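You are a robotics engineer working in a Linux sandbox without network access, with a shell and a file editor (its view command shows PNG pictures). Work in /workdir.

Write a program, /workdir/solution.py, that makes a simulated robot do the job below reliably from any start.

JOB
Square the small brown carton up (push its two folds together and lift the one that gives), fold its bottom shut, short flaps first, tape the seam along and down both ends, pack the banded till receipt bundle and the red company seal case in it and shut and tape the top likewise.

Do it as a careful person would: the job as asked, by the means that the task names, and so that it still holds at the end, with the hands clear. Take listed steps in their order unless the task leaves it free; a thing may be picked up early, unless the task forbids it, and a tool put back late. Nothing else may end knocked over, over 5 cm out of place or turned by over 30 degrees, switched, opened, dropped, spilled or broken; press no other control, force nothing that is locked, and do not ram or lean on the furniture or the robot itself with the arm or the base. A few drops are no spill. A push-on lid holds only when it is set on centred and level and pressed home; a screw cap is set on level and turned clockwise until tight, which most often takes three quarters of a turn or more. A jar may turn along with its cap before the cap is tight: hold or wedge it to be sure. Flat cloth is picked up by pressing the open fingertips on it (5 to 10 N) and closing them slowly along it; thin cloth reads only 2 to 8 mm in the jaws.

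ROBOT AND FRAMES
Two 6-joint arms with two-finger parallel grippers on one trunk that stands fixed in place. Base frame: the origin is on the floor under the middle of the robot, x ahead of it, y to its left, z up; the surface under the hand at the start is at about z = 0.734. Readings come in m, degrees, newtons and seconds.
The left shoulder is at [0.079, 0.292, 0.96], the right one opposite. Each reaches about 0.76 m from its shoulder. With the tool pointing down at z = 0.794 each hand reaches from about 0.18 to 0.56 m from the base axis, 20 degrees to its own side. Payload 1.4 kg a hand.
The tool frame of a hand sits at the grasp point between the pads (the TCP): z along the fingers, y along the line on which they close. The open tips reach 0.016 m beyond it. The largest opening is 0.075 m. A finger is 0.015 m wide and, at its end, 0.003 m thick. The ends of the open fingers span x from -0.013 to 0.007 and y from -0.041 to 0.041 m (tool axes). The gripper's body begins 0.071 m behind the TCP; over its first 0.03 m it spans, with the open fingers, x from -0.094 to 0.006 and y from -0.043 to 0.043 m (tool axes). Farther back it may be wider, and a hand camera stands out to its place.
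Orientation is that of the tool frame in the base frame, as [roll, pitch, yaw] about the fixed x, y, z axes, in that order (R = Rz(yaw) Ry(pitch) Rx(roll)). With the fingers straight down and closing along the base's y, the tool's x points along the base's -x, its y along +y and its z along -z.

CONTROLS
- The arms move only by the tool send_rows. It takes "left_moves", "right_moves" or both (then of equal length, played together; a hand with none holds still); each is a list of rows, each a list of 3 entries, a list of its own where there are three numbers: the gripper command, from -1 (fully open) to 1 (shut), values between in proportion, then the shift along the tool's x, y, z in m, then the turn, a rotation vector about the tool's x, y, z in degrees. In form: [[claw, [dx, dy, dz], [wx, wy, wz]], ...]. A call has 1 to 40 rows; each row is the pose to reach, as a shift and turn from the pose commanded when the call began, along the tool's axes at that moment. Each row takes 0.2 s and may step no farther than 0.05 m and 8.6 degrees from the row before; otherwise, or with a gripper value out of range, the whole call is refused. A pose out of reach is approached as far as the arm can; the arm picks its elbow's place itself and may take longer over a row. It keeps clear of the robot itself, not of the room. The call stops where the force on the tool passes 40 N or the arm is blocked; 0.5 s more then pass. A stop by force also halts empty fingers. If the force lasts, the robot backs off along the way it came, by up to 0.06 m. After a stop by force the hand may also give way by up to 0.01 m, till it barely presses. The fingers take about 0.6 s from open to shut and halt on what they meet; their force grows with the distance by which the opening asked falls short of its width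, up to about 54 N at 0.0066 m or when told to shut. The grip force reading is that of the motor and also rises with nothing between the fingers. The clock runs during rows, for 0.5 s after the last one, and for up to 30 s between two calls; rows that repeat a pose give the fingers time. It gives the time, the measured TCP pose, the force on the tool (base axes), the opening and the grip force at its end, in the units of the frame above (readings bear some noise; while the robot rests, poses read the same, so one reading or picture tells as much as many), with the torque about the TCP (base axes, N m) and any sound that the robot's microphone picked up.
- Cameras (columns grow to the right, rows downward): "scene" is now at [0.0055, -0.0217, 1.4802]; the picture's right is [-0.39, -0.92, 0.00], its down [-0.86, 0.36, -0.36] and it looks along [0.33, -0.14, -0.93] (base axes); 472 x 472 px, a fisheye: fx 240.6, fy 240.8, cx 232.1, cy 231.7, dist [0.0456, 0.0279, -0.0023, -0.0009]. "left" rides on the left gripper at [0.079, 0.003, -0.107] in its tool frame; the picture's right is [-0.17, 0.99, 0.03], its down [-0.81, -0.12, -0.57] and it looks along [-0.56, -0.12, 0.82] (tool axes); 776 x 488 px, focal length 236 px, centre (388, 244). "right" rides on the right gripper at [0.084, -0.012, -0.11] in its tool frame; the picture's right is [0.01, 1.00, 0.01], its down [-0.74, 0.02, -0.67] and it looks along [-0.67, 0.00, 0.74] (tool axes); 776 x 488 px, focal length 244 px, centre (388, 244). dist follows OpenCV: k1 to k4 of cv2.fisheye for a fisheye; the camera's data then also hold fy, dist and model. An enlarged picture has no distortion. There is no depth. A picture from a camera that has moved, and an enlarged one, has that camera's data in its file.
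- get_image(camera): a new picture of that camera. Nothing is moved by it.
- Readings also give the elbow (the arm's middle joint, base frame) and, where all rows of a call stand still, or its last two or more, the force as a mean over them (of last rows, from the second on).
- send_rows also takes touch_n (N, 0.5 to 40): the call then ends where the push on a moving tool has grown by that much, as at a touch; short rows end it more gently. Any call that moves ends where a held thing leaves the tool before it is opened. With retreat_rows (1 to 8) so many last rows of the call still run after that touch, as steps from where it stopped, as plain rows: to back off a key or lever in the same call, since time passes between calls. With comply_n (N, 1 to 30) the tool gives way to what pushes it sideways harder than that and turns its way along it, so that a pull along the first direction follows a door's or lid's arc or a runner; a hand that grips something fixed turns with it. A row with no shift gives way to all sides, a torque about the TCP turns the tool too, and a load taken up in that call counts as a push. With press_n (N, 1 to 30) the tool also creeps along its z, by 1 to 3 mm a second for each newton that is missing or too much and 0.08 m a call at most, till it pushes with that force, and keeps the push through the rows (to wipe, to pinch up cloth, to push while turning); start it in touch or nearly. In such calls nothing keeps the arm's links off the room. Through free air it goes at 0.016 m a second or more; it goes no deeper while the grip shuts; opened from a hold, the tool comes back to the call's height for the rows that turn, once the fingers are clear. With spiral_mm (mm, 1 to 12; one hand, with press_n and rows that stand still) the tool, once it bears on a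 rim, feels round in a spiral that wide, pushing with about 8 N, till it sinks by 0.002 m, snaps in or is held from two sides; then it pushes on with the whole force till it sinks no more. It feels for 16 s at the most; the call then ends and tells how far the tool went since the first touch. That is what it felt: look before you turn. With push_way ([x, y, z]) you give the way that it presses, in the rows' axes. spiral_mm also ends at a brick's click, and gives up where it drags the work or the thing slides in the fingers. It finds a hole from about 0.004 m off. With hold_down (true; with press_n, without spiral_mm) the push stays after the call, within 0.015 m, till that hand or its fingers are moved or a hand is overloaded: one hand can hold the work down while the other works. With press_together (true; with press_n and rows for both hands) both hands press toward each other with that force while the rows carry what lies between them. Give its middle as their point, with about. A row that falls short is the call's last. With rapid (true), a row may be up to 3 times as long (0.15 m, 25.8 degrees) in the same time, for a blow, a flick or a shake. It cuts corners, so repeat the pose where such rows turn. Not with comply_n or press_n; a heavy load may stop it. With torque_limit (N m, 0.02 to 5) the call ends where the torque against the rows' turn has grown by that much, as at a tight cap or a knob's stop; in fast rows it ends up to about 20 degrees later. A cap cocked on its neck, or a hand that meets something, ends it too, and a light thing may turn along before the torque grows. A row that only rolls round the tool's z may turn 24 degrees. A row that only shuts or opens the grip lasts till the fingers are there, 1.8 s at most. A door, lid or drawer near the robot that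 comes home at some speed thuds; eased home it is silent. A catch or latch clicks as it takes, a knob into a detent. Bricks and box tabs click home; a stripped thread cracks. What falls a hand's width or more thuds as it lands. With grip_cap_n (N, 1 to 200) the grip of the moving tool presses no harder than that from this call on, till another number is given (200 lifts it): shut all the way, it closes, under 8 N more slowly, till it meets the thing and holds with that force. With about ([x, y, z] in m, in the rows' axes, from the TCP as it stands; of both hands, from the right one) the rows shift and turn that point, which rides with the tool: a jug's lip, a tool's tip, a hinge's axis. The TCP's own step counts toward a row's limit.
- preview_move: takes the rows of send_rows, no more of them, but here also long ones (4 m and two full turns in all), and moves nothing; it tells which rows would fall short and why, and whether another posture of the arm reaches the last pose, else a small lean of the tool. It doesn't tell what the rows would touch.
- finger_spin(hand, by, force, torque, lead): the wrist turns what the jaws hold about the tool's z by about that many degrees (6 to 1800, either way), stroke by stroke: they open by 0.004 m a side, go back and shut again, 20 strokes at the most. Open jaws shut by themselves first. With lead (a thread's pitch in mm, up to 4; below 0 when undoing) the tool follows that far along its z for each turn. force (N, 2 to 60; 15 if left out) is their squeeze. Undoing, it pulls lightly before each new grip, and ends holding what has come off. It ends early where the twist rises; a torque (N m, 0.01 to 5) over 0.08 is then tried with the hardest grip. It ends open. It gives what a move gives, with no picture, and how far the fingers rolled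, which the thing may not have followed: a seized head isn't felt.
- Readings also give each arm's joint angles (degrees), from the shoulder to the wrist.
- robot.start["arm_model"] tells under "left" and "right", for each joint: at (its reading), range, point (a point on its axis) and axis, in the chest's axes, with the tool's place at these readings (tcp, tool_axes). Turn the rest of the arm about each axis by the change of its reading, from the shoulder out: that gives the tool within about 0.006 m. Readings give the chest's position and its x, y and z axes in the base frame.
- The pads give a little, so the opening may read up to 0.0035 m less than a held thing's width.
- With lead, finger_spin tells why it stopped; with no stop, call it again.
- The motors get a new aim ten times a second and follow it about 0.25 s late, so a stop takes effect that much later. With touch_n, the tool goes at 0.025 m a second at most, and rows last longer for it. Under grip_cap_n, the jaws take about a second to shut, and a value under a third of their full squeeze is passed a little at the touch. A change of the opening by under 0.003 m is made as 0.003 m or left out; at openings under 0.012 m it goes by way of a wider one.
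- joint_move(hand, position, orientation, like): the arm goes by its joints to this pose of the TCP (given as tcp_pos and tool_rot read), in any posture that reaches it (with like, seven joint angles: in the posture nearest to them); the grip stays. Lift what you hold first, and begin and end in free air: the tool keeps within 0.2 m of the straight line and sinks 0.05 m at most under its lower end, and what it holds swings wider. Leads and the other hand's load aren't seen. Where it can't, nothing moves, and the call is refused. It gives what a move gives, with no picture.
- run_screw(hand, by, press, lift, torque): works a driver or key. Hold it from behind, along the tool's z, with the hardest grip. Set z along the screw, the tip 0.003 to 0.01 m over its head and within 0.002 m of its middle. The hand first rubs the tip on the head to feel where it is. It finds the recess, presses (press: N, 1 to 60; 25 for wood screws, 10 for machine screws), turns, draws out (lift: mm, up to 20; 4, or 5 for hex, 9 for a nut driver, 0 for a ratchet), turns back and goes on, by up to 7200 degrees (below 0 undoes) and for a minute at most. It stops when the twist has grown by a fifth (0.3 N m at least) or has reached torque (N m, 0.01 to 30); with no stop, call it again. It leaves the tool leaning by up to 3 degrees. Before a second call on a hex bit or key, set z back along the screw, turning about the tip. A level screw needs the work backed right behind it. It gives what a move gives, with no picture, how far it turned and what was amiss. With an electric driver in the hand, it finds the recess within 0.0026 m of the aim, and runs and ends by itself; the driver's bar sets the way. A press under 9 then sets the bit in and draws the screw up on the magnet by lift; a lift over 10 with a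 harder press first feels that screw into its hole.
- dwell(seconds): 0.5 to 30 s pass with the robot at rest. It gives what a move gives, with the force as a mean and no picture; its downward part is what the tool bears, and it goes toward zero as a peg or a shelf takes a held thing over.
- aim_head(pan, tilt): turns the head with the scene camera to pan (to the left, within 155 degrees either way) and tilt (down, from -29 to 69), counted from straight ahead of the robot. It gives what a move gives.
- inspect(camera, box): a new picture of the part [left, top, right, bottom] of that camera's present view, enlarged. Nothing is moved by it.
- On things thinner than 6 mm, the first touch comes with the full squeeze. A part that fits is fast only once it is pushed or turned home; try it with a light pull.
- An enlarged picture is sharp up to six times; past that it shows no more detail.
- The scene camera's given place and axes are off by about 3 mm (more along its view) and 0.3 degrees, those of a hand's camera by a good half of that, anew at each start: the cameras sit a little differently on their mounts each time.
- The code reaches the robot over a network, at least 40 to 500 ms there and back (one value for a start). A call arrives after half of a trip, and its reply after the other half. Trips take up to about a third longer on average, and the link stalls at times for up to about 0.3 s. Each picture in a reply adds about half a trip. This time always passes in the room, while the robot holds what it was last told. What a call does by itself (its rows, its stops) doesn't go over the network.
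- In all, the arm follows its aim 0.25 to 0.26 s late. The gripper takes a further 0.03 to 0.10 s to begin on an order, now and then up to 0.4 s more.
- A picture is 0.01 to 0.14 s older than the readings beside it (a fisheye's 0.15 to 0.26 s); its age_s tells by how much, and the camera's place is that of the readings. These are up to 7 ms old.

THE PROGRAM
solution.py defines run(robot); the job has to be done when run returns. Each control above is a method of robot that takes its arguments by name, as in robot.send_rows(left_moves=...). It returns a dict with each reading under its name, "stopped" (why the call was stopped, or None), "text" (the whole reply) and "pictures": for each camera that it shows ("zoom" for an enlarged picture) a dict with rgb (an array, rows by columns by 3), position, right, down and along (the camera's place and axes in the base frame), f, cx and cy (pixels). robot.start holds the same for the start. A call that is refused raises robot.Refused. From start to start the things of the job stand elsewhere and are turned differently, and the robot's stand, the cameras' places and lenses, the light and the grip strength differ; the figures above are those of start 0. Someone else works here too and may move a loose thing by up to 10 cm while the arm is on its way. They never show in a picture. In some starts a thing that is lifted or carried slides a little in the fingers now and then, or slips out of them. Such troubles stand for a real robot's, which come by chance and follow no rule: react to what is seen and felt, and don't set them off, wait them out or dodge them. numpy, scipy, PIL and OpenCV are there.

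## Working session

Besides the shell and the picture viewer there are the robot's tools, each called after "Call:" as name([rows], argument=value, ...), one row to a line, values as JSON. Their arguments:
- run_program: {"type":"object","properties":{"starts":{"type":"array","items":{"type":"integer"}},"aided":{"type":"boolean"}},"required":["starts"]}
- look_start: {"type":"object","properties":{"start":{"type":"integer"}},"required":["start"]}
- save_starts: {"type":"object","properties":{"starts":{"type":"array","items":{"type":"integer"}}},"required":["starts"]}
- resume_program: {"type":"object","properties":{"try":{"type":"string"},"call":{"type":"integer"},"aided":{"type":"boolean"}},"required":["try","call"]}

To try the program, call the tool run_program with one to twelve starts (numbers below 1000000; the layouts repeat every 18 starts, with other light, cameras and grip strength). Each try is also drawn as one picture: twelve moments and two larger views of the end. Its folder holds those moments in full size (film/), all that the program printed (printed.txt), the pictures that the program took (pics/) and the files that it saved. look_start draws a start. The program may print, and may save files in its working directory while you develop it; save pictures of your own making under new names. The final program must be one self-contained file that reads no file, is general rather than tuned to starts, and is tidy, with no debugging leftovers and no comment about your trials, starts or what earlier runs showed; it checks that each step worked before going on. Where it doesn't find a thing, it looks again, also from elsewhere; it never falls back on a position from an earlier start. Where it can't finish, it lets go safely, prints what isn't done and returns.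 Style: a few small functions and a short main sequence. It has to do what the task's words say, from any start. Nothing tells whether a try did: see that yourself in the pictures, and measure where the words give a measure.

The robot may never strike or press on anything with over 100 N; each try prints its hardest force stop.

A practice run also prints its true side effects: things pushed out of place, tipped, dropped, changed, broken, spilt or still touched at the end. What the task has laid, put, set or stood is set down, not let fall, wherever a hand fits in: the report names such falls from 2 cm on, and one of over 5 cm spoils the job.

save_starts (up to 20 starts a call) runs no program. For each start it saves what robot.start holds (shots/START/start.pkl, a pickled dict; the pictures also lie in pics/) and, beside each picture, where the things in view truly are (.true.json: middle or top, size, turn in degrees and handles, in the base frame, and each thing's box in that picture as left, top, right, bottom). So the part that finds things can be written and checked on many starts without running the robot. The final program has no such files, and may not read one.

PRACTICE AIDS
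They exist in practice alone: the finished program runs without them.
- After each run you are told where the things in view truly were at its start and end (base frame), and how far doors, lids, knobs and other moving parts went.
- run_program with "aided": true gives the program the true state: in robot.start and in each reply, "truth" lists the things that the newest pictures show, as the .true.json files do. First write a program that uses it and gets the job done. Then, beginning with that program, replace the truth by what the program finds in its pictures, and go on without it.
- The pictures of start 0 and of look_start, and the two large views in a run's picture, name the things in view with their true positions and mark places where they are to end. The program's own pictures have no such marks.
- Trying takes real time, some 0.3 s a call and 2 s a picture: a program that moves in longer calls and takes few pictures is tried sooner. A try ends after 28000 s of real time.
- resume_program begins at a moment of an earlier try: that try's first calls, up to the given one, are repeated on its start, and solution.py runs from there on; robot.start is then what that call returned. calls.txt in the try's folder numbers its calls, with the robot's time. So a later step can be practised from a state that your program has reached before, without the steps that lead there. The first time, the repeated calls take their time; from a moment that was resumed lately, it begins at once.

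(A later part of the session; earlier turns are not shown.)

```bash
cd /workdir && cat dev/eye.py
```

```text
# ---------------------------------------------------------------- shapes

LONG, SHORT, CARD, FLAP, TOP = 0.21, 0.15, 0.0037, 0.0765, 0.053
FRONT, RIGHT, BACK, LEFT = range(4)
HINGES, INWARD = (0.0505, 0.0468, 0.0505, 0.0468), (-1, -1, 1, 1)
TABLE = 0.734
ROLLER = np.array([0.1415, -0.051, 0.029])

# The middle of a thing, the height that it rests on and its turn. A carton stands at tip 0 and lies at tip 90;
# skew is the angle between its walls; the rest are the angles of its upper (or near) flaps and of the others.
Carton = namedtuple('Carton', 'x y z yaw tip skew front right back left under', defaults=(90, 2, 0, 0, 0, 0, 0))
Gun = namedtuple('Gun', 'x y z yaw')
Tray = namedtuple('Tray', 'x y z yaw length width height', defaults=(0, 0.26, 0.23, 0.013))
Bundle = namedtuple('Bundle', Tray._fields, defaults=(0, 0.124, 0.054, 0.042))
Case = namedtuple('Case', Tray._fields, defaults=(0, 0.095, 0.034, 0.028))


def name_of(thing):
    return type(thing).__name__.lower()


def ground(thing):
    return pose(thing[:3], rot(Z, thing.yaw))


def is_at(thing, place, distance, turn):
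    return np.all(np.less(gap(ground(thing), ground(place)), (distance, turn)))


def between(a, b, t):
    return type(a)(*np.add(a, t * np.subtract(b, a)))


def placed(thing, place, **changes):
    return thing._make(place[:4] + thing[4:])._replace(**changes)


def block(corner, *edges):
    return corner + np.array(list(product((0, 1), repeat=3))) @ np.array(edges)


def ring(radius, height):
    """Points round the axis of the gun's roll."""
    return np.array([[0.036 + radius * np.cos(a), 0.008 + radius * np.sin(a), height] for a in np.radians(range(0, 360, 15))])


def middle(carton):
    """The pose of the carton's middle: x runs along its seams, z toward its upper flaps."""
    tip, skew, under = np.radians([carton.tip, carton.skew, carton.under])
    height = (CARD + SHORT / 2 * np.sin(skew)) * abs(np.sin(tip)) + (TOP + 0.074 * np.cos(under)) * np.cos(tip)
    return ground(carton) @ pose(Z * height, rot(X, carton.tip))


def hinge(carton, flap):
    """The pose of the middle of a flap's crease, with x along it."""
    R, sign = rot(Z, carton.skew), INWARD[flap]
    wall = pose(-X * sign * LONG / 2, R) if flap % 2 else pose(R[:, 0] * sign * SHORT / 2)
    return middle(carton) @ wall @ pose([0, sign * CARD / 2, HINGES[flap]])


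def carton_shape(carton):
    pieces = []
    for flap, (width, half, angle) in enumerate(zip((LONG, SHORT) * 2, HINGES, carton[6:10])):
        T, panel = hinge(carton, flap), block([-0.5, -CARD / 2, 0], X, Y * CARD, Z)
        pieces.append(at(T, panel * [width + 0.003, 1, -2 * half]))
        for drop, turn in ((0, angle), (2 * half, 180 - carton.under)):
            pieces.append(at(T @ pose(-Z * drop, rot(X, INWARD[flap] * turn)), panel * [width - 0.004, 1, FLAP]))
    return pieces


def shape(thing):
    """The corners of the convex pieces that make up a thing."""
    if isinstance(thing, Carton):
        return carton_shape(thing)
    if not isinstance(thing, Gun):
        return [at(ground(thing), block([-0.5, -0.5, 0], X, Y, Z) * thing[4:])]
    roll = [*ring(0.054, 0.005), *ring(0.054, 0.053)]
    handle = block([-0.1535, -0.029, 0.016], X * 0.12, Y * 0.022, Z * 0.026)
    return [at(ground(thing), roll), at(ground(thing), handle)]


# ---------------------------------------------------------------- pictures

CELL = 0.004
GRID = np.stack(np.meshgrid(np.arange(0.0, 0.95, CELL), np.arange(-0.95, 0.65, CELL), indexing='ij'), -1)


def camera_pose(picture):
    return pose(picture['position'], np.column_stack([picture[k] for k in ('right', 'down', 'along')]))


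def project(picture, points):
    x, y, z = np.moveaxis(at(inv(picture['pose']), points), -1, 0)
    scale = 1 / np.maximum(z, 0.01)
    if picture.get('model') == 'fisheye':
        angle = np.arctan2(np.hypot(x, y), z)
        scale = angle * np.polyval([*picture['dist'][::-1], 1], angle ** 2) / (np.hypot(x, y) + 1e-9)
    return np.stack([picture['cx'] - 0.5 + picture['f'] * scale * x,
                     picture['cy'] - 0.5 + picture.get('fy', picture['f']) * scale * y], -1)


def sample(image, pixels):
    return cv2.remap(image, pixels.astype(np.float32), None, cv2.INTER_LINEAR)


def white_of(picture):
    pixels = picture['rgb'].reshape(-1, 3)
    least = pixels.min(1)
    return np.median(pixels[least >= np.percentile(least, 95)], 0)


def tints(picture):
    """Per pixel: how much redder than green, how much greener than blue, how bright."""
    rgb = cv2.GaussianBlur((picture['rgb'] / picture['white']).astype(np.float32), (0, 0), 0.7)
    r, g, b = np.moveaxis(np.log(rgb + 0.04), -1, 0)
    return r - g, g - b, rgb.mean(-1)


def all_of(*tests):
    return np.float32(np.clip(0.5 + np.min(tests, 0) / 0.16, 0, 1))


def brown(picture):
    red, yellow, _ = tints(picture)
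    return all_of(red + 0.05, yellow - 0.15, yellow - red + 0.1)


def green(picture):
    red, yellow, _ = tints(picture)
    return all_of(-red - 0.08, yellow + 0.05)


def fiery(picture):
    red, yellow, _ = tints(picture)
    return all_of(np.maximum(red - 0.33, (yellow - 0.75) / 3))


def pale(picture):
    red, yellow, light = tints(picture)
    return all_of(0.22 - red, 0.3 - yellow, light - 0.4, np.maximum(red + 0.1, light - 0.7))


def deep_red(picture):
    return all_of((tints(picture)[0] - picture['red'] - 0.27) / 2)


def colour_of(thing):
    return {Carton: brown, Gun: fiery, Tray: fiery, Bundle: pale, Case: deep_red}[type(thing)]


def silhouette(size, pixel_sets):
    mask = np.zeros(size[:2], np.uint8)
    for pixels in pixel_sets:
        cv2.fillConvexPoly(mask, cv2.convexHull(np.round(pixels).astype(np.int32)), 1)
    return mask


def opened(mask, size):
    return cv2.morphologyEx(np.uint8(mask), cv2.MORPH_OPEN, np.ones((size, size))) > 0


def covered_by(picture, pieces):
    return silhouette(picture['rgb'].shape, [project(picture, piece) for piece in pieces]) > 0


def from_above(picture, image, level):
    return sample(image, project(picture, np.dstack([GRID, np.full(GRID.shape[:2], level)])))


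def cells(points):
    return (points[..., :2] - GRID[0, 0])[..., ::-1] / CELL


def shadows(picture, thing):
    """The cells of the table that the corners of a thing hide from the camera."""
    eye = picture['pose'][:3, 3]
    return [cells(eye + (p - eye) * (thing.z - eye[2]) / (p[:, 2:] - eye[2])) for p in shape(thing)]


def search(picture, guess, turns, radius):
    """The thing, turned and moved by about the radius at most, to where on the table it covers its colour best."""
    seen, height, found = from_above(picture, colour_of(guess)(picture), guess.z), picture['pose'][2, 3], []
    seen *= cv2.dilate(table_top(picture, guess.z)[0], np.ones((41, 41)))
    seen *= np.clip(2 - np.linalg.norm(GRID - guess[:2], axis=-1) / radius, 0, 1)
    for turn in turns:
        thing = guess._replace(yaw=guess.yaw + turn)
        pieces = shadows(picture, thing)
        corner = np.vstack(pieces).min(0) - 5
        mask = silhouette((np.vstack(pieces).max(0) - corner + 6).astype(int)[::-1], [p - corner for p in pieces])
        pattern = (2.0 * mask - cv2.dilate(mask, np.ones((9, 9)))).astype(np.float32)
        _, score, _, spot = cv2.minMaxLoc(cv2.matchTemplate(seen, pattern, cv2.TM_CCORR))
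        dy, dx = (spot - corner) * CELL * (height - np.vstack(shape(thing))[:, 2].mean()) / (height - thing.z)
        found.append((score / mask.sum(), thing._replace(x=thing.x + dx, y=thing.y + dy)))
    return max(found)[1]


def table_top(picture, level):
    """The cells of the whole table top, and those where it is bare."""
    bare, red = opened(from_above(picture, green(picture), level) > 0.5, 3), from_above(picture, tints(picture)[0], level)
    parts = cv2.connectedComponents(np.uint8(opened(bare & (red * bare.sum() < red[bare].sum() / 2), 9)))[1]
    sizes = np.bincount(parts[parts > 0], minlength=1)
    large = np.argwhere(sizes[parts] > sizes.max() / 5)
    if not len(large):
        raise Trouble('the table is not in view')
    return silhouette(bare.shape, [large[:, ::-1]]), bare


def outline(picture, pieces):
    """Points on the rim of the shape as it is seen: weights of its corners, and outward normals."""
    pixels = [project(picture, piece) for piece in pieces]
    mask, corners, first = silhouette(picture['rgb'].shape, pixels), np.vstack(pixels), 0
    pick, weights, normals = np.eye(len(corners)), [], []
    for piece in pixels:
        hull = first + cv2.convexHull(piece.astype(np.float32), returnPoints=False)[:, 0]
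        first += len(piece)
        for a, b in zip(hull, np.roll(hull, -1)):
            edge = corners[b] - corners[a]
            count = min(int(np.hypot(*edge) / 6 + 0.3), 100)
            weights += [pick[a] + (pick[b] - pick[a]) * (k + 0.5) / count for k in range(count)]
            normals += [unit(edge[::-1] * [1, -1] + 1e-9)] * count
    weights, normals = np.array(weights), np.array(normals)
    outer = sample(1 - mask, (weights @ corners + 2 * normals)[None])[0] > 0
    return weights[outer], normals[outer]


def edges(picture, seen, pieces, reach):
    """Where the colour ends, near each point of the shape's rim that shows such an end."""
    weights, normals = outline(picture, pieces)
    points, steps = project(picture, weights @ np.vstack(pieces)), np.arange(-reach - 4, reach + 5)
    profile = sample(seen, points[:, None] + normals[:, None] * steps[:, None])
    last = np.clip(np.cumsum(profile - 0.5, 1).argmax(1), 3, len(steps) - 5)
    near = np.take_along_axis(profile, last[:, None] + np.arange(-3, 5), 1)
    clear = near[:, :3].mean(1) - near[:, -3:].mean(1) > 0.4
    offsets = steps[last] - 1.5 + near[:, 2:6].sum(1)
    return weights[clear], normals[clear], (points + normals * offsets[:, None])[clear], len(points)


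def refine(scene, colour, guess, spread, reaches, more=lambda views: []):
    """Fits numbers, within about their spread of the guess, till the rim of the pieces lies on that of the colour
    in all views; scene(numbers) gives the views and the pieces. Also gives the share of the rim that then does."""
    def errors(x):
        views, pieces = scene(x)
        return np.concatenate([*(((project(view, weights @ np.vstack(pieces)) - targets) * normals).sum(1)
                                 for view, (weights, normals, targets, _) in zip(views, found)), more(views)])

    x, seen = np.array(guess, float), [colour(view) for view in scene(guess)[0]]
    free = np.flatnonzero(spread)
    steps = np.diag(spread)[free]
    for reach in reaches:
        views, pieces = scene(x)
        found = [edges(view, s, pieces, reach) for view, s in zip(views, seen)]
        miss, change = errors(x), np.zeros(len(free))
        slope = np.array([errors(x + step / 100) - miss for step in steps]) * 100
        for _ in range(10):
            trust = slope * 0.1 / (1 + ((miss + change @ slope) * 5 / reach) ** 2)
            change = -np.linalg.solve(trust @ slope.T + np.eye(len(free)), trust @ miss + (x - guess)[free] / steps.sum(1))
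        x += change @ steps
    return x, (abs(errors(x)[:sum(len(f[0]) for f in found)]) < 3).sum() / max(1, sum(f[3] for f in found))


def leeway(thing):
    """How far each number of a thing may be off."""
    spread = [0.03, 0.03, 0, 12]
    if isinstance(thing, Carton):
        return spread + [0, 15 * (thing.skew > 5 and not thing.under)] + [8 * (thing.tip == 0)] * 4 + [0]
    return (spread + [0.006, 0.003, 0.002])[:len(thing)]


def fit(picture, guess):
    """How well the guess is borne out, the share of the thing's rim that is seen, and the thing as it lies."""
    def scene(x):
        return [picture], shape(guess._make(x))

    x, share = refine(scene, colour_of(guess), np.array(guess), leeway(guess), (60, 45, 30, 20, 12, 8, 6))
    return share - np.linalg.norm((x - guess)[:4] / [1, 1, 1, 300]), share, guess._make(x)


def like_spots(pictures):
    """Spots that two pictures show alike: the numbers of the two pictures, and the ray to the spot in each."""
    marks = [cv2.SIFT_create(1500).detectAndCompute(p['rgb'], None) for p in pictures]
    rays = [[unit([k.pt[0] + 0.25 - p['cx'], k.pt[1] + 0.25 - p['cy'], p['f']]) for k in keys]
            for p, (keys, _) in zip(pictures, marks)]
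    spots = [((i, j), (rays[i][best.queryIdx], rays[j][best.trainIdx]))
             for i, j in combinations(range(len(pictures)), 2)
             for best, second in cv2.BFMatcher().knnMatch(marks[i][1], marks[j][1], k=2)
             if best.distance < 0.7 * second.distance]
    pairs, rays = map(np.array, zip(*spots))
    off_the_hand = np.linalg.norm(rays[:, 0] - rays[:, 1], axis=1) > 0.02
    return pairs[off_the_hand], rays[off_the_hand]


def ray_misses(views, pairs, rays):
    """By how much the two rays to each spot miss each other, in thirds of a pixel."""
    poses = np.array([view['pose'] for view in views])[pairs]
    rays = np.einsum('nkij,nkj->nki', poses[..., :3, :3], rays)
    normals = np.cross(poses[:, :1, :3, 3] - poses[:, 1:, :3, 3], rays)
    return 720 * (normals[:, 0] * rays[:, 1]).sum(1) / (np.linalg.norm(normals, axis=(1, 2)) + 1e-9)


class Eye:
    """The three cameras, with their poses corrected."""

    def __init__(self, rig):
        self.rig, self.robot = rig, rig.robot
        self.robot.aim_head(pan=-15, tilt=60)
        rig.last = self.robot.dwell(seconds=1)
        self.wide = {name: self.robot.get_image(camera=name)['pictures'][name] for name in ('scene', *SIDES)}
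        self.mount = {s: inv(rig.reading(s)) @ camera_pose(self.wide[s]) for s in SIDES}
        self.white = {name: white_of(picture) for name, picture in self.wide.items()}
        self.error, self.red = {name: np.zeros(6) for name in self.wide}, 0

    def corrected(self, picture):
        name = picture['name']
        T = self.rig.where(name, picture['angles']) @ self.mount[name] if name in SIDES else camera_pose(picture)
        error = nudge(self.error[name])
        T = T @ error if name in SIDES else pose(T[:3, 3]) @ error @ pose(R=T[:3, :3])
        return dict(picture, pose=T, white=self.white[name], red=self.red)

    def picture(self, name='scene'):
        self.rig.last = self.robot.dwell(seconds=0.5)
        picture = self.robot.get_image(camera=name)['pictures'][name]
        return self.corrected(dict(picture, name=name, angles=name in SIDES and self.rig.angles(name)))

    def zoom(self, *things):
        wide = self.wide['scene']
        pixels = project(dict(wide, pose=camera_pose(wide)), np.vstack(sum(map(shape, things), [])))
        half = max(np.ptp(pixels, axis=0).max() * 0.56 + 8, 45)
        centre = np.clip((pixels.min(0) + pixels.max(0)) / 2, half, len(wide['rgb']) - 1 - half)
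        reply = self.robot.inspect(camera='scene', box=[int(v) for v in (*(centre - half), *(centre + half))])
        return self.corrected(dict(reply['pictures']['zoom'], name='scene'))

    def outlooks(self, side, thing):
        """Postures from which a hand's camera sees a flat thing."""
        corners = np.vstack(shape(thing))
        for ahead, aside, roll, distance in product((-0.2, 0.15, 0.5, 1), (-1.5, -1, -0.5, 0, 0.5, 1),
                                                    range(60, 301, 30), (0.26, 0.31, 0.38)):
            R = axes([ahead, aside, -1], rot(Z, roll) @ X)
            view = R @ unit([-0.45, 0, 1])
            T = pose(thing[:3] - view * distance - R @ self.mount[side][:3, 3], R)
            pixels = project(dict(self.wide[side], pose=T @ self.mount[side]), corners)
            if view[2] < -0.5 and (pixels > 0).all(1).mean() > 0.85 and margin(side, T) > 10 and T[2, 3] > thing.z + 0.12:
                yield joints(side, T)[0]

    def look_round(self, side, thing, count):
        """Pictures of a thing from a hand's camera, in postures as unlike as may be."""
        choices, chosen, pictures = list(self.outlooks(side, thing)), [PARKED[side]], []
        while len(chosen) <= min(count, len(choices)):
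            chosen.append(max(choices, key=lambda q: np.linalg.norm(q - np.array(chosen), axis=1).min()))
        for q in sorted(chosen[1:], key=lambda q: q[5]):
            with suppress(Trouble):
                self.rig.swing(**{side: tool(side, q)})
            pictures.append(self.picture(side))
        self.rig.park(side)
        return pictures

    def overviews(self):
        """Pictures of the table: from the head, then from either hand."""
        yield self.picture()
        for side, pan in zip(SIDES, (-25, 25)):
            self.rig.swing(**{side: tool(side, [pan, 5, 85, 75, 0, 0])})
            picture = self.picture(side)
            self.rig.park(side)
            yield picture

    def find(self, guesses, turns):
        """The likeliest of the guesses, fitted to the thing as it is now. Where none fits, the table is searched."""
        searches = ([search(picture, guess, turns, 0.25) for guess in guesses] for picture in self.overviews())
        for found in chain([guesses], searches):
            picture = self.zoom(*found)
            _, share, thing = max(fit(picture, guess) for guess in found)
            note('find', picture, found, thing, share)
            if share > 0.6:
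                return thing
        raise Trouble(f'the {name_of(thing)} is not to be seen as it should be')

    def still_there(self, thing):
        _, share, seen = fit(self.zoom(thing), thing)
        note('still', share, seen, thing)
        return share > 0.25 and is_at(seen, thing, 0.005, 3)

    def true_grip(self, grip):
        """The right hand's pose on the gun, which may have sagged or slid in the fingers, as the roll's red hub shows it."""
        def held(x):
            return pose([*x[:2], 0]) @ grip @ pose(R=rot(Y, x[2]))

        def scene(x):
            return [dict(picture, pose=held(x) @ self.mount['right'])], [ring(0.037, 0.055)]

        def hub(view):
            red = tints(view)[0]
            return all_of((red - 0.7 * np.median(red[covered_by(view, [ring(0.03, 0.055)])])) / 3)

        picture = self.picture('right')
        x, share = refine(scene, hub, np.zeros(3), [0.01, 0.003, 8], (40, 25, 12, 6))
        note('grip', x, share, picture)
        return held(x * [1, 0, 1]) if share > 0.4 else grip

    def balance(self, pictures, carton):
        """Sets each camera's white by the colour of the card."""
        for name in self.white:
            card = [p['rgb'][covered_by(p, shape(carton))] for p in pictures if p['name'] == name]
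            self.white[name] = np.median(np.vstack(card), 0) / [0.88, 0.76, 0.53]

    def calibrate(self, pictures, carton):
        """Finds the errors of the arms and cameras, and the table's height, from pictures of the flat carton."""
        def scene(x):
            self.rig.error.update(left=x[4:13], right=x[13:22])
            self.error.update(left=x[22:28], right=x[28:34], scene=x[34:40])
            return [self.corrected(p) for p in pictures], shape(Carton(*x[:4]))

        self.balance(pictures, carton)
        spots, arm = like_spots(pictures), [3] * 6 + [0.008, 0.005, 0.004]
        spread = np.r_[0.02, 0.02, 0.012, 5, arm, arm, np.repeat([1.2, 0.12, 1.2, 0.12, 2.5, 0.25], 3)]
        x, share = refine(scene, brown, np.r_[carton[:4], np.zeros(36)], spread, (70, 50, 30, 14, 8, 5),
                          lambda views: ray_misses(views, *spots))
        scene(x)
        return Carton(*x[:4]), share
```

```bash
cd /workdir && cat dev/moves.py
```

```text
# ---------------------------------------------------------------- moves on the carton

PITCHES = (20, 30, 40, 50, 60)


def hovering(way, height):
    return [above(way[0], height), *way, above(way[-1], height)]


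def slide(job, carton, place):
    """Drags, under the fingertips, that end of the flat carton which is the farther from its place."""
    ends = ([at(ground(state), [along, 0, 2 * CARD]) for state in (carton, place)] for along in (0.12, -0.12))
    start, end = max(ends, key=lambda pair: np.linalg.norm(pair[1] - pair[0]))
    away, push = unit((start - BASE['right']) * [1, 1, 0]), 2.5 * unit(end - start) - 5 * Z
    before, first, last, after = easiest('right', (hovering([hand(p, rot(Z, turn) @ away, pitch) for p in (start, end)], 0.08)
                                                   for turn in (0, -80, 80) for pitch in (0, 10, 20)))
    job.jaws['right'] = 0.01
    job.approach(carton, right=before)
    job.move(right=[first, loaded('right', first, -5 * Z), loaded('right', last, push), last, after], speed=0.07)


def at_fold(side, carton, pitch, skew=0, force=0, weight=0, out=0, up=0):
    """The fingertips against the fold on their own side of the lying carton."""
    G, diagonal = ground(carton), X * LONG + rot(Y, -skew) @ X * SHORT
    fold, push = X * (skew / 2400 - (LONG + SHORT) / 2), unit(diagonal) * force
    out += 0.006 * np.sin(np.radians(pitch))
    if side == 'left':
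        T = hand(fold + [-out - 0.002, 0, 0.003 + up], Y, pitch, -np.interp(skew, [30, 110], [35, 52]))
        push = push * X - Z * 0.4 * force
    else:
        T, push = hand(fold + diagonal + [out + 0.0035, 0, 0.005 + up], Y, pitch, 52), -push
    return loaded(side, G @ T, G[:3, :3] @ push - Z * weight)


def square(job, carton):
    """Pushes the folds together and lifts the right one, past square, since the card springs back.
    The tips only meet the folds at their creases while they bear on the table."""
    def poses(side, pitch, stations):
        return [at_fold(side, carton, pitch, *station) for station in stations]

    def way(side, *stations):
        return poses(side, pitches[side], stations)

    def hands(*stations):
        return [way(side, *stations) for side in SIDES]

    first, last = (0, 0, 0, 0.012, 0.08), (55, 0, 0, 0.03, 0.06)
    pitches = {s: easiest_of(s, range(0, 31, 5), lambda p: poses(s, p, [first, (20, 16), [120], last])) for s in SIDES}
    job.jaws.update(left=0, right=0.0045)
    job.approach(carton, *(way[0] for way in hands(first)))
    job.move(*hands((0, 0, 0, 0.012, 0.01)), speed=0.1)
    job.move(*hands((0, 0, 2, 0.012)), speed=0.04)
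    job.move(way('left', (0, 7, 5, 0.01)), way('right', (0, 13, 4.5, -0.008)), speed=0.04)
    for force in range(13, 23, 2):
        job.move(way('left', (0, force - 5, 5, 0.01)), way('right', (20, force, 1, -0.008)), speed=0.025)
        note('square', job, carton, force)
        job.require(span(job.where('right'), job.goal['right']) > 0.012, 'a fold has slipped off the fingertips')
        if span(*map(job.where, SIDES)) < 0.356:
            break
    else:
        job.move(*hands((5, 6, 2), [0], (0, 0, 0, 0.015)), speed=0.04)
        raise Trouble('the carton does not give')
    job.move(*hands(*((a, np.interp(a, [36, 60], [force - 3, 6]), 1) for a in range(36, 121, 12))), speed=0.05)
    job.move(*hands((95, 2), [70], (55, 0, 0, 0.02), last), speed=0.07)


def on_flap(carton, flap, angle, pitch, along=0, reach=0.055):
    """A hand with the flap between its fingertips."""
    return hinge(carton, flap) @ pose(R=rot(X, INWARD[flap] * angle)) @ hand([along, 0, reach], X, pitch)


def stand_up(job, carton, place):
    """Takes the lying carton by its uppermost near flap and stands it up at its place."""
    def way(pitch):
        poses = [on_flap(between(carton, place, t), BACK, 18 * t - 30, pitch, reach=0.048) for t in np.linspace(0.1, 1, 7)]
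        before, first = (pose(on_flap(carton, BACK, carton.back, pitch, reach=reach)[:3, 3], poses[0][:3, :3])
                         for reach in (0.085, 0.048))
        return [above(before, 0.07), before, first, *(above(T, 0.01) for T in poses), poses[-1]]

    poses = easiest('left', map(way, PITCHES[1:]))
    job.jaws['left'] = WIDE
    job.approach(carton, left=poses[0])
    job.move(left=poses[1:3], speed=0.08)
    job.jaws['left'] = 0
    job.move(left=poses[3], speed=0.06)
    job.take(left=CARD)
    job.move(left=poses[4:], speed=0.08)
    job.grip(left=0.04)
    job.move(left=above(poses[-1], 0.08))


def true_up(job, carton, place):
    """Twists the standing carton by two flaps well past square, so that it comes back to square at its place."""
    def way(flap, along, pitch):
        return hovering([on_flap(state, flap, carton[6 + flap], pitch, along) for state in states], 0.07)

    twisted = place._replace(yaw=place.yaw - 35, skew=142)
    states = [between(*ends, t) for ends in pairwise((carton, twisted, place, twisted, place)) for t in np.linspace(0, 1, 5)]
    left = easiest('left', (way(BACK, -0.04, pitch) for pitch in PITCHES))
    right = easiest('right', (way(RIGHT, 0, pitch) for pitch in PITCHES))
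    job.jaws.update(left=0.05, right=0.05)
    job.approach(carton, left[0], right[0])
    job.move(left[1], right[1], speed=0.08)
    job.take(left=CARD, right=CARD)
    job.move(left[2:-1], right[2:-1], speed=0.08, spin=20)
    job.grip(left=0.04, right=0.04)
    job.move(left[-1], right[-1])


def crease(job, carton, place, flap):
    """Takes a flap, draws the carton to its place and leans the flap inward, which breaks its crease."""
    side, first, there = SIDES[flap % 2], carton[6 + flap], placed(carton, place)
    stations = [(carton, first, 0.125), (carton, first, 0.055), *((there, a, 0.055) for a in (first, 15, 30, 46, 33, 20)),
                (there, 20, 0.11), (there, 0, 0.125)]
    way = easiest(side, ([on_flap(state, flap, angle, pitch, -0.02, reach) for state, angle, reach in stations]
                         for pitch in PITCHES))
    job.jaws[side] = 0.05
    job.approach(carton, **{side: way[0]})
    job.move(**{side: way[1]}, speed=0.08)
    job.take(**{side: CARD})
    job.move(**{side: way[2:-2]}, speed=0.08, spin=20)
    job.grip(**{side: 0.035})
    job.move(**{side: way[-2:]})


def against_flap(side, carton, flap, angle, force=0, up=0):
    """The shut fingertips on the outer face of a flap. Deep in the carton the hand has to be nearly upright."""
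    H, R = hinge(carton, flap), rot(X, INWARD[flap] * angle)
    inward, reach = -INWARD[flap] * R[:, 1], np.interp(angle, [50, 150], [0.06, 0.035])
    point = R[:, 2] * reach - inward * 0.003 + [-0.022, 0, up]
    lean = INWARD[flap] * np.interp(angle, [20, 90, 160], [-45, -25, -4])
    T, = easiest(side, ([H @ hand(point, X, pitch, lean)] for pitch in range(6, 7 if angle > 100 else 61, 4)))
    return loaded(side, T, H[:3, :3] @ inward * force)


def fold(job, carton, flaps, angle):
    """Pushes two facing flaps in at once, so that the two pushes cancel; a hand that lags behind is led farther."""
    def hands(*how):
        return [against_flap(side, carton, flap, *how) for side, flap in zip(SIDES, flaps)]

    job.jaws.update(left=0, right=0)
    job.approach(carton, *hands(-10, 0, 0.07))
    job.move(*zip(hands(-10), hands(15)), speed=0.1)
    lead = np.zeros((2, 6))
    for step, force in zip(np.linspace(30, angle, 9), (3, 3.5, 4, 4.5, 5, 5, 5.5, 6, 7.5)):
        job.move(*map(bent, SIDES, hands(step, force), lead), speed=0.05)
        lead = np.clip(lead + [0.8 * (joints(s, T)[0] - joints(s, job.where(s))[0]) for s, T in zip(SIDES, hands(step))], -6, 6)
    note('tips', job, hands(angle), carton, lead)
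    left_over = abs(span(*map(job.where, SIDES)) - span(*hands(angle)))
    job.move(*zip(*map(hands, np.linspace(angle, 30, 6)), hands(10, 0, 0.07)), speed=0.1)
    job.require(left_over < 0.015, 'the flaps have not gone all the way')


def at_corner(side, carton, pitch, force=0, out=0, up=0):
    """An open hand with the pad of its lower finger on the carton's end, near an upper corner."""
    M, sign = middle(carton), -1 if side == 'left' else 1
    R, pad = rot(Z, carton.yaw) @ rot(X, pitch) @ hand(0, Y, 0, sign * 33)[:3, :3], np.array([0, -sign * WIDE / 2, TIP])
    T = pose(at(M, [sign * (0.107 + out), -0.055, 0.033]) + Z * up - R @ pad, R)
    return loaded(side, T, (0.12 * Z - sign * M[:3, 0]) * force, pad)


def lay_down(job, carton, place):
    """Takes the standing carton between two pads and lays it over, away from the robot."""
    def poses(side, pitch, stations):
        return [at_corner(side, between(carton, place, min(1, 1.3 * t))._replace(tip=-90 * t), pitch, *how)
                for t, *how in stations]

    def hands(*stations):
        return [poses(side, pitches[side], stations) for side in SIDES]

    first, last = (0, 0, 0.02, 0.05), (1, 0, 0.03, 0.05)
    pitches = {side: easiest_of(side, (20, 30, 40), lambda p: poses(side, p, [first, [0.6], [1], last])) for side in SIDES}
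    job.jaws.update(left=WIDE, right=WIDE)
    job.approach(carton, *(way[0] for way in hands(first)))
    job.move(*hands((0, 0, 0.02), [0], (0, 4)), speed=0.05)
    job.move(*hands(*((t, 4, 0, 0.012 * (t < 0.8)) for t in np.linspace(0, 1, 10))), speed=0.05)
    job.move(*hands([1], (1, 0, 0.025), last), speed=0.07)


# ---------------------------------------------------------------- moves with the gun and the goods

HANDLE, GUN_WEIGHT, GUN_MIDDLE = 0.022, 5, np.array([0.02, 0, 0.025])
BRACKET = np.array([0.07, 0, -0.118])
WORK_GRIP = pose([-0.05, -0.018, 0.028], axes(rot(Y, -25) @ -Z, X))
CARRY_GRIP = WORK_GRIP @ pose(R=rot(Z, 180))


def with_gun(job, G, grip, push=(0, 0, 0)):
    """The pose to ask for, so that the gun hangs at G and its roller pushes with that force."""
    T = loaded('right', G @ grip, Z * job.gun_weight, at(inv(grip), GUN_MIDDLE))
    return loaded('right', T, push, at(inv(grip), ROLLER))


def lift_gun(job, gun, grip):
    """Picks the gun up and weighs it."""
    job.jaws['right'] = 0.06
    job.approach(gun, right=above(ground(gun) @ grip, 0.08))
    job.move(right=ground(gun) @ grip, speed=0.08)
    job.take(right=HANDLE)
    job.move(right=with_gun(job, ground(gun), grip), speed=0.06)
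    for G in (above(ground(gun), height) for height in (0.03, 0.045)):
        job.move(right=with_gun(job, G, grip), speed=0.06)
        job.weigh_gun(G @ grip, at(inv(grip), GUN_MIDDLE))


def set_gun(job, gun, grip):
    job.check_hold(right=HANDLE)
    job.swing(right=with_gun(job, above(ground(gun), 0.04), grip))
    job.move(right=[with_gun(job, ground(gun), grip), ground(gun) @ grip], speed=0.05)
    job.grip(right=0.06)
    job.move(right=above(ground(gun) @ grip, 0.08))


def on_seam(job, carton, along, up, slope, push=(0, 0, 0)):
    """The gun with its roller in the plane of the seam, its handle rising by the slope."""
    M = middle(carton)
    G = M @ pose([along, 0, TOP + up], axes(-Y, rot(Y, slope) @ X)) @ pose(-ROLLER)
    return with_gun(job, G, job.gun_grip, M[:3, :3] @ push)


def tape(job, carton):
    """Rolls tape up one end, along the seam and down the other end, and cuts it; the left hand holds the flaps down."""
    def roll(*stations, push=(0, 0, 0), speed=0.03):
        job.move(right=[on_seam(job, carton, *station, push) for station in stations], speed=speed)

    beside = middle(carton) @ hand([-0.04, 0.058, TOP], rot(Z, -50) @ X, 60)
    ready = on_seam(job, carton, 0.15, 0.03, 75)
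    aside = bent('right', ready, [-30, 0, 0, 0, 0, 0])
    job.swing(right=aside)
    try:
        carton = hold_shut(job, carton)
        job.swing(right=ready)
        job.look_at_gun()
        roll((0.145, -0.058, 92), (0.119, -0.058, 92), speed=0.06)
        roll((0.119, -0.058, 92), (0.119, -0.016, 92), push=-4.5 * X)
        roll((0.122, -0.01, 92), (0.122, 0.016, 92), (0.105, 0.016, 90), speed=0.06)
        roll((0.105, 0.01, 90), (0.06, 0.01, 88), push=-5 * Z)
        job.move(left=above(job.where('left'), 0.02))
        job.jaws['left'] = 0.012
        job.move(left=[above(beside, 0.03), beside, loaded('left', beside, -16 * Z)], speed=0.06)
        roll((0, 0.01, 72), (-0.1, 0.01, 42), push=-5 * Z)
        roll((-0.105, 0.016, 38), (-0.128, 0.014, 30), (-0.128, -0.013, 30), (-0.119, -0.013, 32), speed=0.06)
        roll((-0.119, -0.013, 32), push=4 * X)
        roll((-0.126, -0.013, 32), (-0.126, -0.028, 32), (-0.119, -0.028, 32), speed=0.06)
        roll((-0.119, -0.028, 32), (-0.119, -0.046, 35), (-0.119, -0.061, 41), push=4 * X)
        roll((-0.119, -0.058, 60), push=3 * X)
        roll((-0.135, -0.05, 60), speed=0.1)
    finally:
        roller = at(job.where('right') @ inv(job.gun_grip), ROLLER)
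        job.move(right=[above(job.goal['right'], middle(carton)[2, 3] + TOP + 0.045 - roller[2]), ready], speed=0.1)
        job.move(left=[job.where('left'), backed(job.where('left'), 0.02), bent('left', beside, [0, -10, 0, 0, 0, 0])], speed=0.08)
        job.swing(right=aside)


def pack(job, item, carton, floor):
    """Sets a thing into the carton, across its middle. It is held near one end, so that the hand fits in."""
    depth = 0.016

    def grip(turn, pitch, lean):
        sink = depth + item.width / 4 * np.tan(np.radians(abs(lean)))
        return ground(item) @ pose(R=rot(Z, turn)) @ hand([-0.028, 0, item.height - sink], X, pitch, lean)

    def inside(lean):
        lying = pose(Z * (floor + item.height / 2 + item.width / 2 * np.sin(np.radians(lean))), rot(Y, -lean))
        T = lying @ hand([0, -0.031, item.height / 2 - depth], Y, -10)
        T = above(T, max(0, 0.183 - at(T, BRACKET)[2]))
        return ground(carton) @ [shifted(T, lying[:3, 2] * 0.15 + Y * 0.007), T]

    def aloft(T, slack):
        T = pose(T[:3, 3], bent('left', T, [0, 0, 0, -slack, 0, 0])[:3, :3])
        return [above(T, carton.z + 0.225 - at(T @ inv(pick), shape(item)[0])[:, 2].min())]

    tilts = sorted(product((-10, 0, 10, 20, 30), range(-24, 25, 8)), key=lambda t: t[0] + 2 * abs(t[1]))
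    picks = (grip(turn, *tilt) for tilt in tilts for turn in (0, 180))
    hover, pick = easiest('left', ([backed(T, 0.08), T] for T in picks))
    mouth, place = easiest('left', map(inside, range(0, 29, 4)))
    lifted, over = (easiest('left', (aloft(T, slack) for slack in range(0, 31, 5)))[0] for T in (hover, mouth))
    job.jaws['left'] = min(WIDE, item.width + 0.028)
    job.approach(item, left=hover)
    job.move(left=pick, speed=0.06)
    job.take(left=item.width)
    job.move(left=[hover, lifted], speed=0.1)
    try:
        job.approach(carton, left=over)
    except Trouble:
        job.check_hold(left=item.width)
        job.move(left=[lifted, hover, pick], speed=0.08)
        raise
    job.check_hold(left=item.width)
    job.move(left=[mouth, place], speed=0.06)
    job.grip(left=item.width + 0.012)
    job.move(left=[mouth, over], speed=0.1)


def hold_shut(job, carton):
    """Presses both long flaps down, with one finger of the left hand on each."""
    def across(state, pitch):
        return middle(state) @ hand([-0.06, 0, TOP], X, pitch)

    pitch = easiest_of('left', PITCHES[1:], lambda p: hovering([across(carton, p)], 0.09))
    job.jaws['left'] = WIDE
    job.approach(carton, left=above(across(carton, pitch), 0.09) @ pose(Y * 0.02))
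    job.move(left=above(across(carton, pitch), 0.075), speed=0.04)
    down = across(job.seen_from('left', carton), pitch)
    job.move(left=[above(down, 0.065), down, loaded('left', down, -16 * Z)], speed=0.05)
    held = placed(carton, job.seen_from('scene', carton))
    job.require(is_at(held, carton, 0.012, 6) and abs(job.where('left') - down)[2, 3] < 0.018, 'the flaps are not both down')
    return held
```

```bash
cd /workdir && cat dev/plan.py dev/job.py
```

```text
# ---------------------------------------------------------------- places

def patch(start, end, half_width):
    return np.array(list(product(np.linspace(start, end, 11), np.linspace(-half_width, half_width, 7), [0])))


FLAT_ROOM, LYING_ROOM = patch(-0.18, 0.18, 0.125), patch(-0.21, 0.3, 0.125)
STANDING_ROOM, GUN_ROOM = patch(-0.107, 0.107, 0.077), patch(-0.15, 0.15, 0.06)


class Rehearsal:
    """Stands in for the robot and notes how near their limits the moves would take the arms."""

    gun_weight, gun_grip = GUN_WEIGHT, WORK_GRIP

    def __init__(self, floor):
        self.floor, self.ease, self.jaws, self.goal = floor, np.inf, {}, {}

    def allow(self, leeway):
        self.ease = min(self.ease, leeway)
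        if self.ease <= self.floor:
            raise Trouble('there is a better place')

    def move(self, left=None, right=None, **pace):
        for side, way in zip(SIDES, (left, right)):
            for T in np.reshape([] if way is None else way, (-1, 4, 4)):
                self.allow(margin(side, T))
                self.goal[side] = T

    def approach(self, thing, left=None, right=None):
        self.move(left, right)

    def where(self, side):
        return self.goal[side]

    def seen_from(self, side, thing):
        return thing

    swing = move

    def __getattr__(self, name):
        return lambda *args, **kwargs: None


def distances(mask):
    """For each cell, how deep it lies in the mask; below 0 outside."""
    inner, outer = (cv2.distanceTransform(np.uint8(m), cv2.DIST_L2, 5) for m in (mask, ~mask))
    return (inner - outer) * CELL


def room_of(thing, room):
    return silhouette(GRID.shape, [cells(at(ground(thing), room))]) > 0


def best_place(wish, turns, room, top, taken, moves):
    """A place near the wish with room around it and the moves within reach."""
    clear, inside, best = distances(~taken), distances(top > 0), (-30, wish)
    steps = np.arange(-0.24, 0.25, 0.01)
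    for cost, dx, dy, turn in sorted((np.linalg.norm(np.multiply(d, [25, 25, 0.1])), *d) for d in product(steps, steps, turns)):
        place = wish._replace(x=wish.x + dx, y=wish.y + dy, yaw=wish.yaw + turn)
        whole, core = cells(at(ground(place), [[room], [room * 0.45]]))
        space = min(400 * sample(clear, whole).min(), 300 * sample(inside, core).min(), 6)
        with suppress(Trouble):
            rehearsal = Rehearsal(best[0] + cost + 0.5)
            rehearsal.allow(space)
            moves(rehearsal, place)
            best = rehearsal.ease - cost, place
    note('place', best, wish)
    return best[1]


def work_standing(job, place):
    """The seam has to point past the left shoulder, or the gun's handle would meet the left arm."""
    job.allow(300 * at(inv(ground(place)), BASE['left'])[1])
    for carton in (place._replace(under=90), place):
        tape(job, carton)
        fold(job, carton, (LEFT, RIGHT), 165)
        fold(job, carton, (BACK, FRONT), 90)
        for flap in range(4):
            crease(job, carton, place, flap)
    pack(job, Bundle(0.4, 0.2, place.z), place._replace(under=90), 0.01)
    true_up(job, place._replace(skew=60), place)


def work_lying(job, place, standing):
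    stand_up(job, place._replace(skew=60), standing)
    square(job, place)
    lay_down(job, standing, place._replace(skew=90))


def work_gun(job, place):
    for grip in (WORK_GRIP, CARRY_GRIP):
        lift_gun(job, place, grip)


def plan(picture, carton, gun):
    """Where the carton is to stand and to lie, and where the gun is to wait."""
    note('plan', picture, carton, gun)
    top, bare = table_top(picture, carton.z)
    loose = cv2.dilate(silhouette(top.shape, shadows(picture, carton) + shadows(picture, gun)) | room_of(gun, GUN_ROOM), np.ones((15, 15)))
    taken = opened(top > bare + loose, 7)
    standing = best_place(Carton(0.435, -0.13, carton.z, -50, 0, 90), (-6, -3, 0, 3, 6), STANDING_ROOM, top,
                          taken | room_of(gun, GUN_ROOM), work_standing)
    lying = best_place(Carton(*standing[:3], -100), range(-30, 31, 10), LYING_ROOM, top, taken,
                       lambda job, place: work_lying(job, place, standing))
    taken |= room_of(carton, FLAT_ROOM) | room_of(lying, LYING_ROOM) | room_of(standing, FLAT_ROOM)
    return standing, lying, best_place(Gun(0.42, -0.56, gun.z, 40), range(-30, 31, 10), GUN_ROOM, top, taken, work_gun)

# ---------------------------------------------------------------- the job

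class Job(Rig):
    """The arms, the cameras and what is known of the things."""

    def __init__(self, robot):
        super().__init__(robot)
        self.eye, self.gun_weight, self.gun_grip = Eye(self), GUN_WEIGHT, WORK_GRIP
        self.carton = self.standing = self.lying = self.gun = self.gun_home = self.gun_stand = None

    def approach(self, thing, left=None, right=None):
        """Goes near a thing and makes sure that it is still there; where the arms hide it, they make way once."""
        back = dict(self.goal)
        self.swing(left, right)
        if not self.eye.still_there(thing):
            self.swing(**back)
            if not self.eye.still_there(thing):
                raise Trouble(f'the {name_of(thing)} has been moved')
            self.swing(left, right)

    def attempt(self, moves, *args):
        """Makes the moves and clears the view. Tells whether they went through."""
        try:
            moves(self, *args)
            self.park()
            return True
        except Trouble as trouble:
            print(f'{moves.__name__}: {trouble}')
            self.let_go()
            return False

    def let_go(self):
        self.grip(**{s: min(WIDE, self.opening(s) + 0.012) for s in SIDES})
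        for side in SIDES:
            with suppress(Trouble):
                self.move(**{side: easiest(side, [[backed(self.where(side), d)] for d in (0.1, 0.05, 0)])})
                self.swing(**{side: bent(side, self.goal[side], [0, -15, 0, 0, 0, 0])})
        self.park()

    def weigh_gun(self, aim, point):
        """Corrects the gun's weight by how far its middle, a point of the tool, hangs below its aim."""
        give = levers('right', joints('right', aim)[0], point)[:, 2] ** 2 @ (1 / STIFFNESS)
        self.gun_weight = np.clip(self.gun_weight + (at(aim, point) - at(self.where('right'), point))[2] / give, 2, 9)
        note('weight', self)

    def look_at_gun(self):
        self.gun_grip = self.eye.true_grip(WORK_GRIP)

    def seen_from(self, camera, thing):
        _, share, seen = fit(self.eye.picture(camera) if camera in SIDES else self.eye.zoom(thing), thing)
        note('hand', share, seen, thing)
        return seen if share > 0.4 else thing

    def see_carton(self, *guesses):
        self.carton = self.eye.find([self.carton, *guesses], range(-45, 46, 5))
        return self.carton

    def see_gun(self, *guesses):
        self.gun = self.eye.find([self.gun, *guesses], range(-180, 180, 6))
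        return self.gun


def tries(count):
    yield from range(count)
    raise Trouble(f'{count} tries have failed')


def calibrate(job):
    """Finds the flat carton and sets the arms and cameras right by pictures of it."""
    job.park()
    for _ in tries(3):
        guess = search(job.eye.picture(), Carton(0.4, -0.1, TABLE, -90), range(-85, 90, 5), 1)
        carton = job.eye.find([guess], range(-45, 46, 5))
        pictures = [job.eye.zoom(carton)]
        for side in SIDES:
            pictures += job.eye.look_round(side, carton, 8)
        if job.eye.still_there(carton):
            job.carton, share = job.eye.calibrate(pictures, carton)
            note('survey', job, None, pictures, share)
            if share > 0.4:
                return


def choose_places(job):
    overview = job.eye.picture()
    job.gun = search(overview, Gun(0.45, -0.55, job.carton.z, 0), range(-180, 180, 6), 0.3)
    job.gun_home = job.see_gun()
    job.standing, job.lying, job.gun_stand = plan(overview, job.see_carton(), job.gun)


def carry_gun(job, place):
    lift_gun(job, job.gun, CARRY_GRIP)
    set_gun(job, place, CARRY_GRIP)


def put_gun(job, place):
    for _ in tries(5):
        if is_at(job.see_gun(place), place, 0.025, 8):
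            return
        job.attempt(carry_gun, place)


def get_ready(job):
    calibrate(job)
    choose_places(job)
    put_gun(job, job.gun_stand)


def square_up(job):
    for _ in tries(9):
        carton = job.see_carton(job.lying, job.carton._replace(skew=60))
        if carton.skew > 40:
            return
        if is_at(carton, job.lying, 0.02, 8):
            job.attempt(square, carton)
        else:
            job.attempt(slide, carton, job.lying)


def stand(job):
    for _ in tries(4):
        place = placed(job.carton, job.standing, tip=0, back=-12)
        if job.see_carton(place).tip == 0:
            return
        job.attempt(stand_up, job.carton, place)


def make_true(job):
    for _ in tries(4):
        if abs(job.see_carton(placed(job.carton, job.standing, skew=90)).skew - 90) < 4:
            return
        job.attempt(true_up, job.carton, job.standing)


def with_flaps(carton, flaps, angle):
    return carton._replace(**{carton._fields[6 + flap]: angle for flap in flaps})


def fold_flaps(job, flaps, push_to, rest):
    for flap in flaps:
        for _ in tries(3):
            if job.attempt(crease, job.see_carton(), job.standing, flap):
                break
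        job.carton = with_flaps(job.carton, [flap], 20)
    for _ in tries(3):
        if job.attempt(fold, job.see_carton(), flaps, push_to):
            break
    job.carton = with_flaps(job.carton, flaps, rest)


def fold_short_flaps(job):
    fold_flaps(job, (LEFT, RIGHT), 165, 90)


def fold_long_flaps(job):
    fold_flaps(job, (BACK, FRONT), 90, 46)


def use_gun(job, carton):
    lift_gun(job, job.gun, WORK_GRIP)
    try:
        tape(job, carton)
    finally:
        set_gun(job, job.gun_stand, WORK_GRIP)


def is_taped(job, carton):
    """Whether the seam and both ends are yellower all along the tape's way than beside it."""
    def covered(picture, points):
        seen = placed(carton, fit(picture, carton)[2])
        lanes = at(middle(seen), np.add(points, np.multiply.outer([[0], [-0.045], [0.045]], Y)))
        yellow = sample(np.add(*tints(picture)[:2]), project(picture, lanes))
        note('lane', picture, yellow[0] - yellow[1:].max(0))
        return (yellow[0] - yellow[1:].max(0) > 0.1).all()

    end = np.array([[0.107, 0, TOP - down] for down in (0.019, 0.036, 0.054)])
    if not covered(job.eye.zoom(carton), [*end * [-1, 1, 1], *np.linspace([-0.095, 0, TOP], [0.095, 0, TOP], 20)]):
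        return False
    job.jaws['right'] = WIDE
    job.swing(right=middle(carton) @ hand([0.18, -0.07, 0.09], unit(Y - X), 20, -15))
    picture = job.eye.picture('right')
    job.park()
    return covered(picture, end)


def tape_seam(job):
    for _ in tries(5):
        put_gun(job, job.gun_stand)
        job.attempt(use_gun, job.see_carton())
        if is_taped(job, job.see_carton(with_flaps(job.carton, range(4), 90))):
            return


def turn_over(job):
    lying = job.lying._replace(skew=90, under=90)
    for _ in tries(4):
        if job.see_carton(lying).tip:
            return
        job.attempt(lay_down, job.carton, placed(job.carton, lying))


def is_packed(job, item):
    """Whether the thing shows through the carton's mouth."""
    picture = job.eye.zoom(job.see_carton())
    rim = at(middle(job.carton), list(product((-0.09, 0.09), (-0.06, 0.06), [HINGES[FRONT] + FLAP])))
    mouth, whole = (covered_by(picture, pieces) for pieces in ([rim], shape(placed(item, job.carton))))
    note('lane', picture, (colour_of(item)(picture)[mouth] > 0.7).sum() / whole.sum())
    return (colour_of(item)(picture)[mouth] > 0.7).sum() > 0.1 * whole.sum()


def pack_goods(job):
    turns, floor = range(0, 180, 8), 2 * CARD
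    tray = search(job.eye.picture(), Tray(0.5, 0.2, job.carton.z), turns, 0.25)
    red = tints(job.eye.zoom(tray))[0]
    job.eye.red = np.median(red[red > 0.35])
    for kind in (Bundle, Case):
        item = kind(tray.x, tray.y, tray.z + 0.004)
        for _ in tries(4):
            item = job.eye.find([search(job.eye.picture(), item, turns, 0.15)], turns)
            job.attempt(pack, item, job.see_carton(), floor)
            if is_packed(job, item):
                break
        floor += item.height


def return_gun(job):
    put_gun(job, job.gun_home)


STEPS = {'find the things': [get_ready],
         'square the carton up': [square_up, stand, make_true],
         'fold the bottom shut': [fold_short_flaps, fold_long_flaps],
         'tape the bottom': [tape_seam],
         'pack the goods': [turn_over, stand, pack_goods],
         'fold the top shut': [fold_short_flaps, fold_long_flaps],
         'tape the top': [tape_seam],
         'put the tape gun back': [return_gun]}


def run(robot):
    job, to_do = Job(robot), list(STEPS)
    try:
        while to_do:
            for step in STEPS[to_do[0]]:
                step(job)
            to_do.pop(0)
    except Trouble as trouble:
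        with suppress(Trouble):
            job.let_go()
            if job.gun_home:
                return_gun(job)
                to_do.pop()
        print(f'Given up: {trouble}. Not done: {", ".join(to_do)}.')
```

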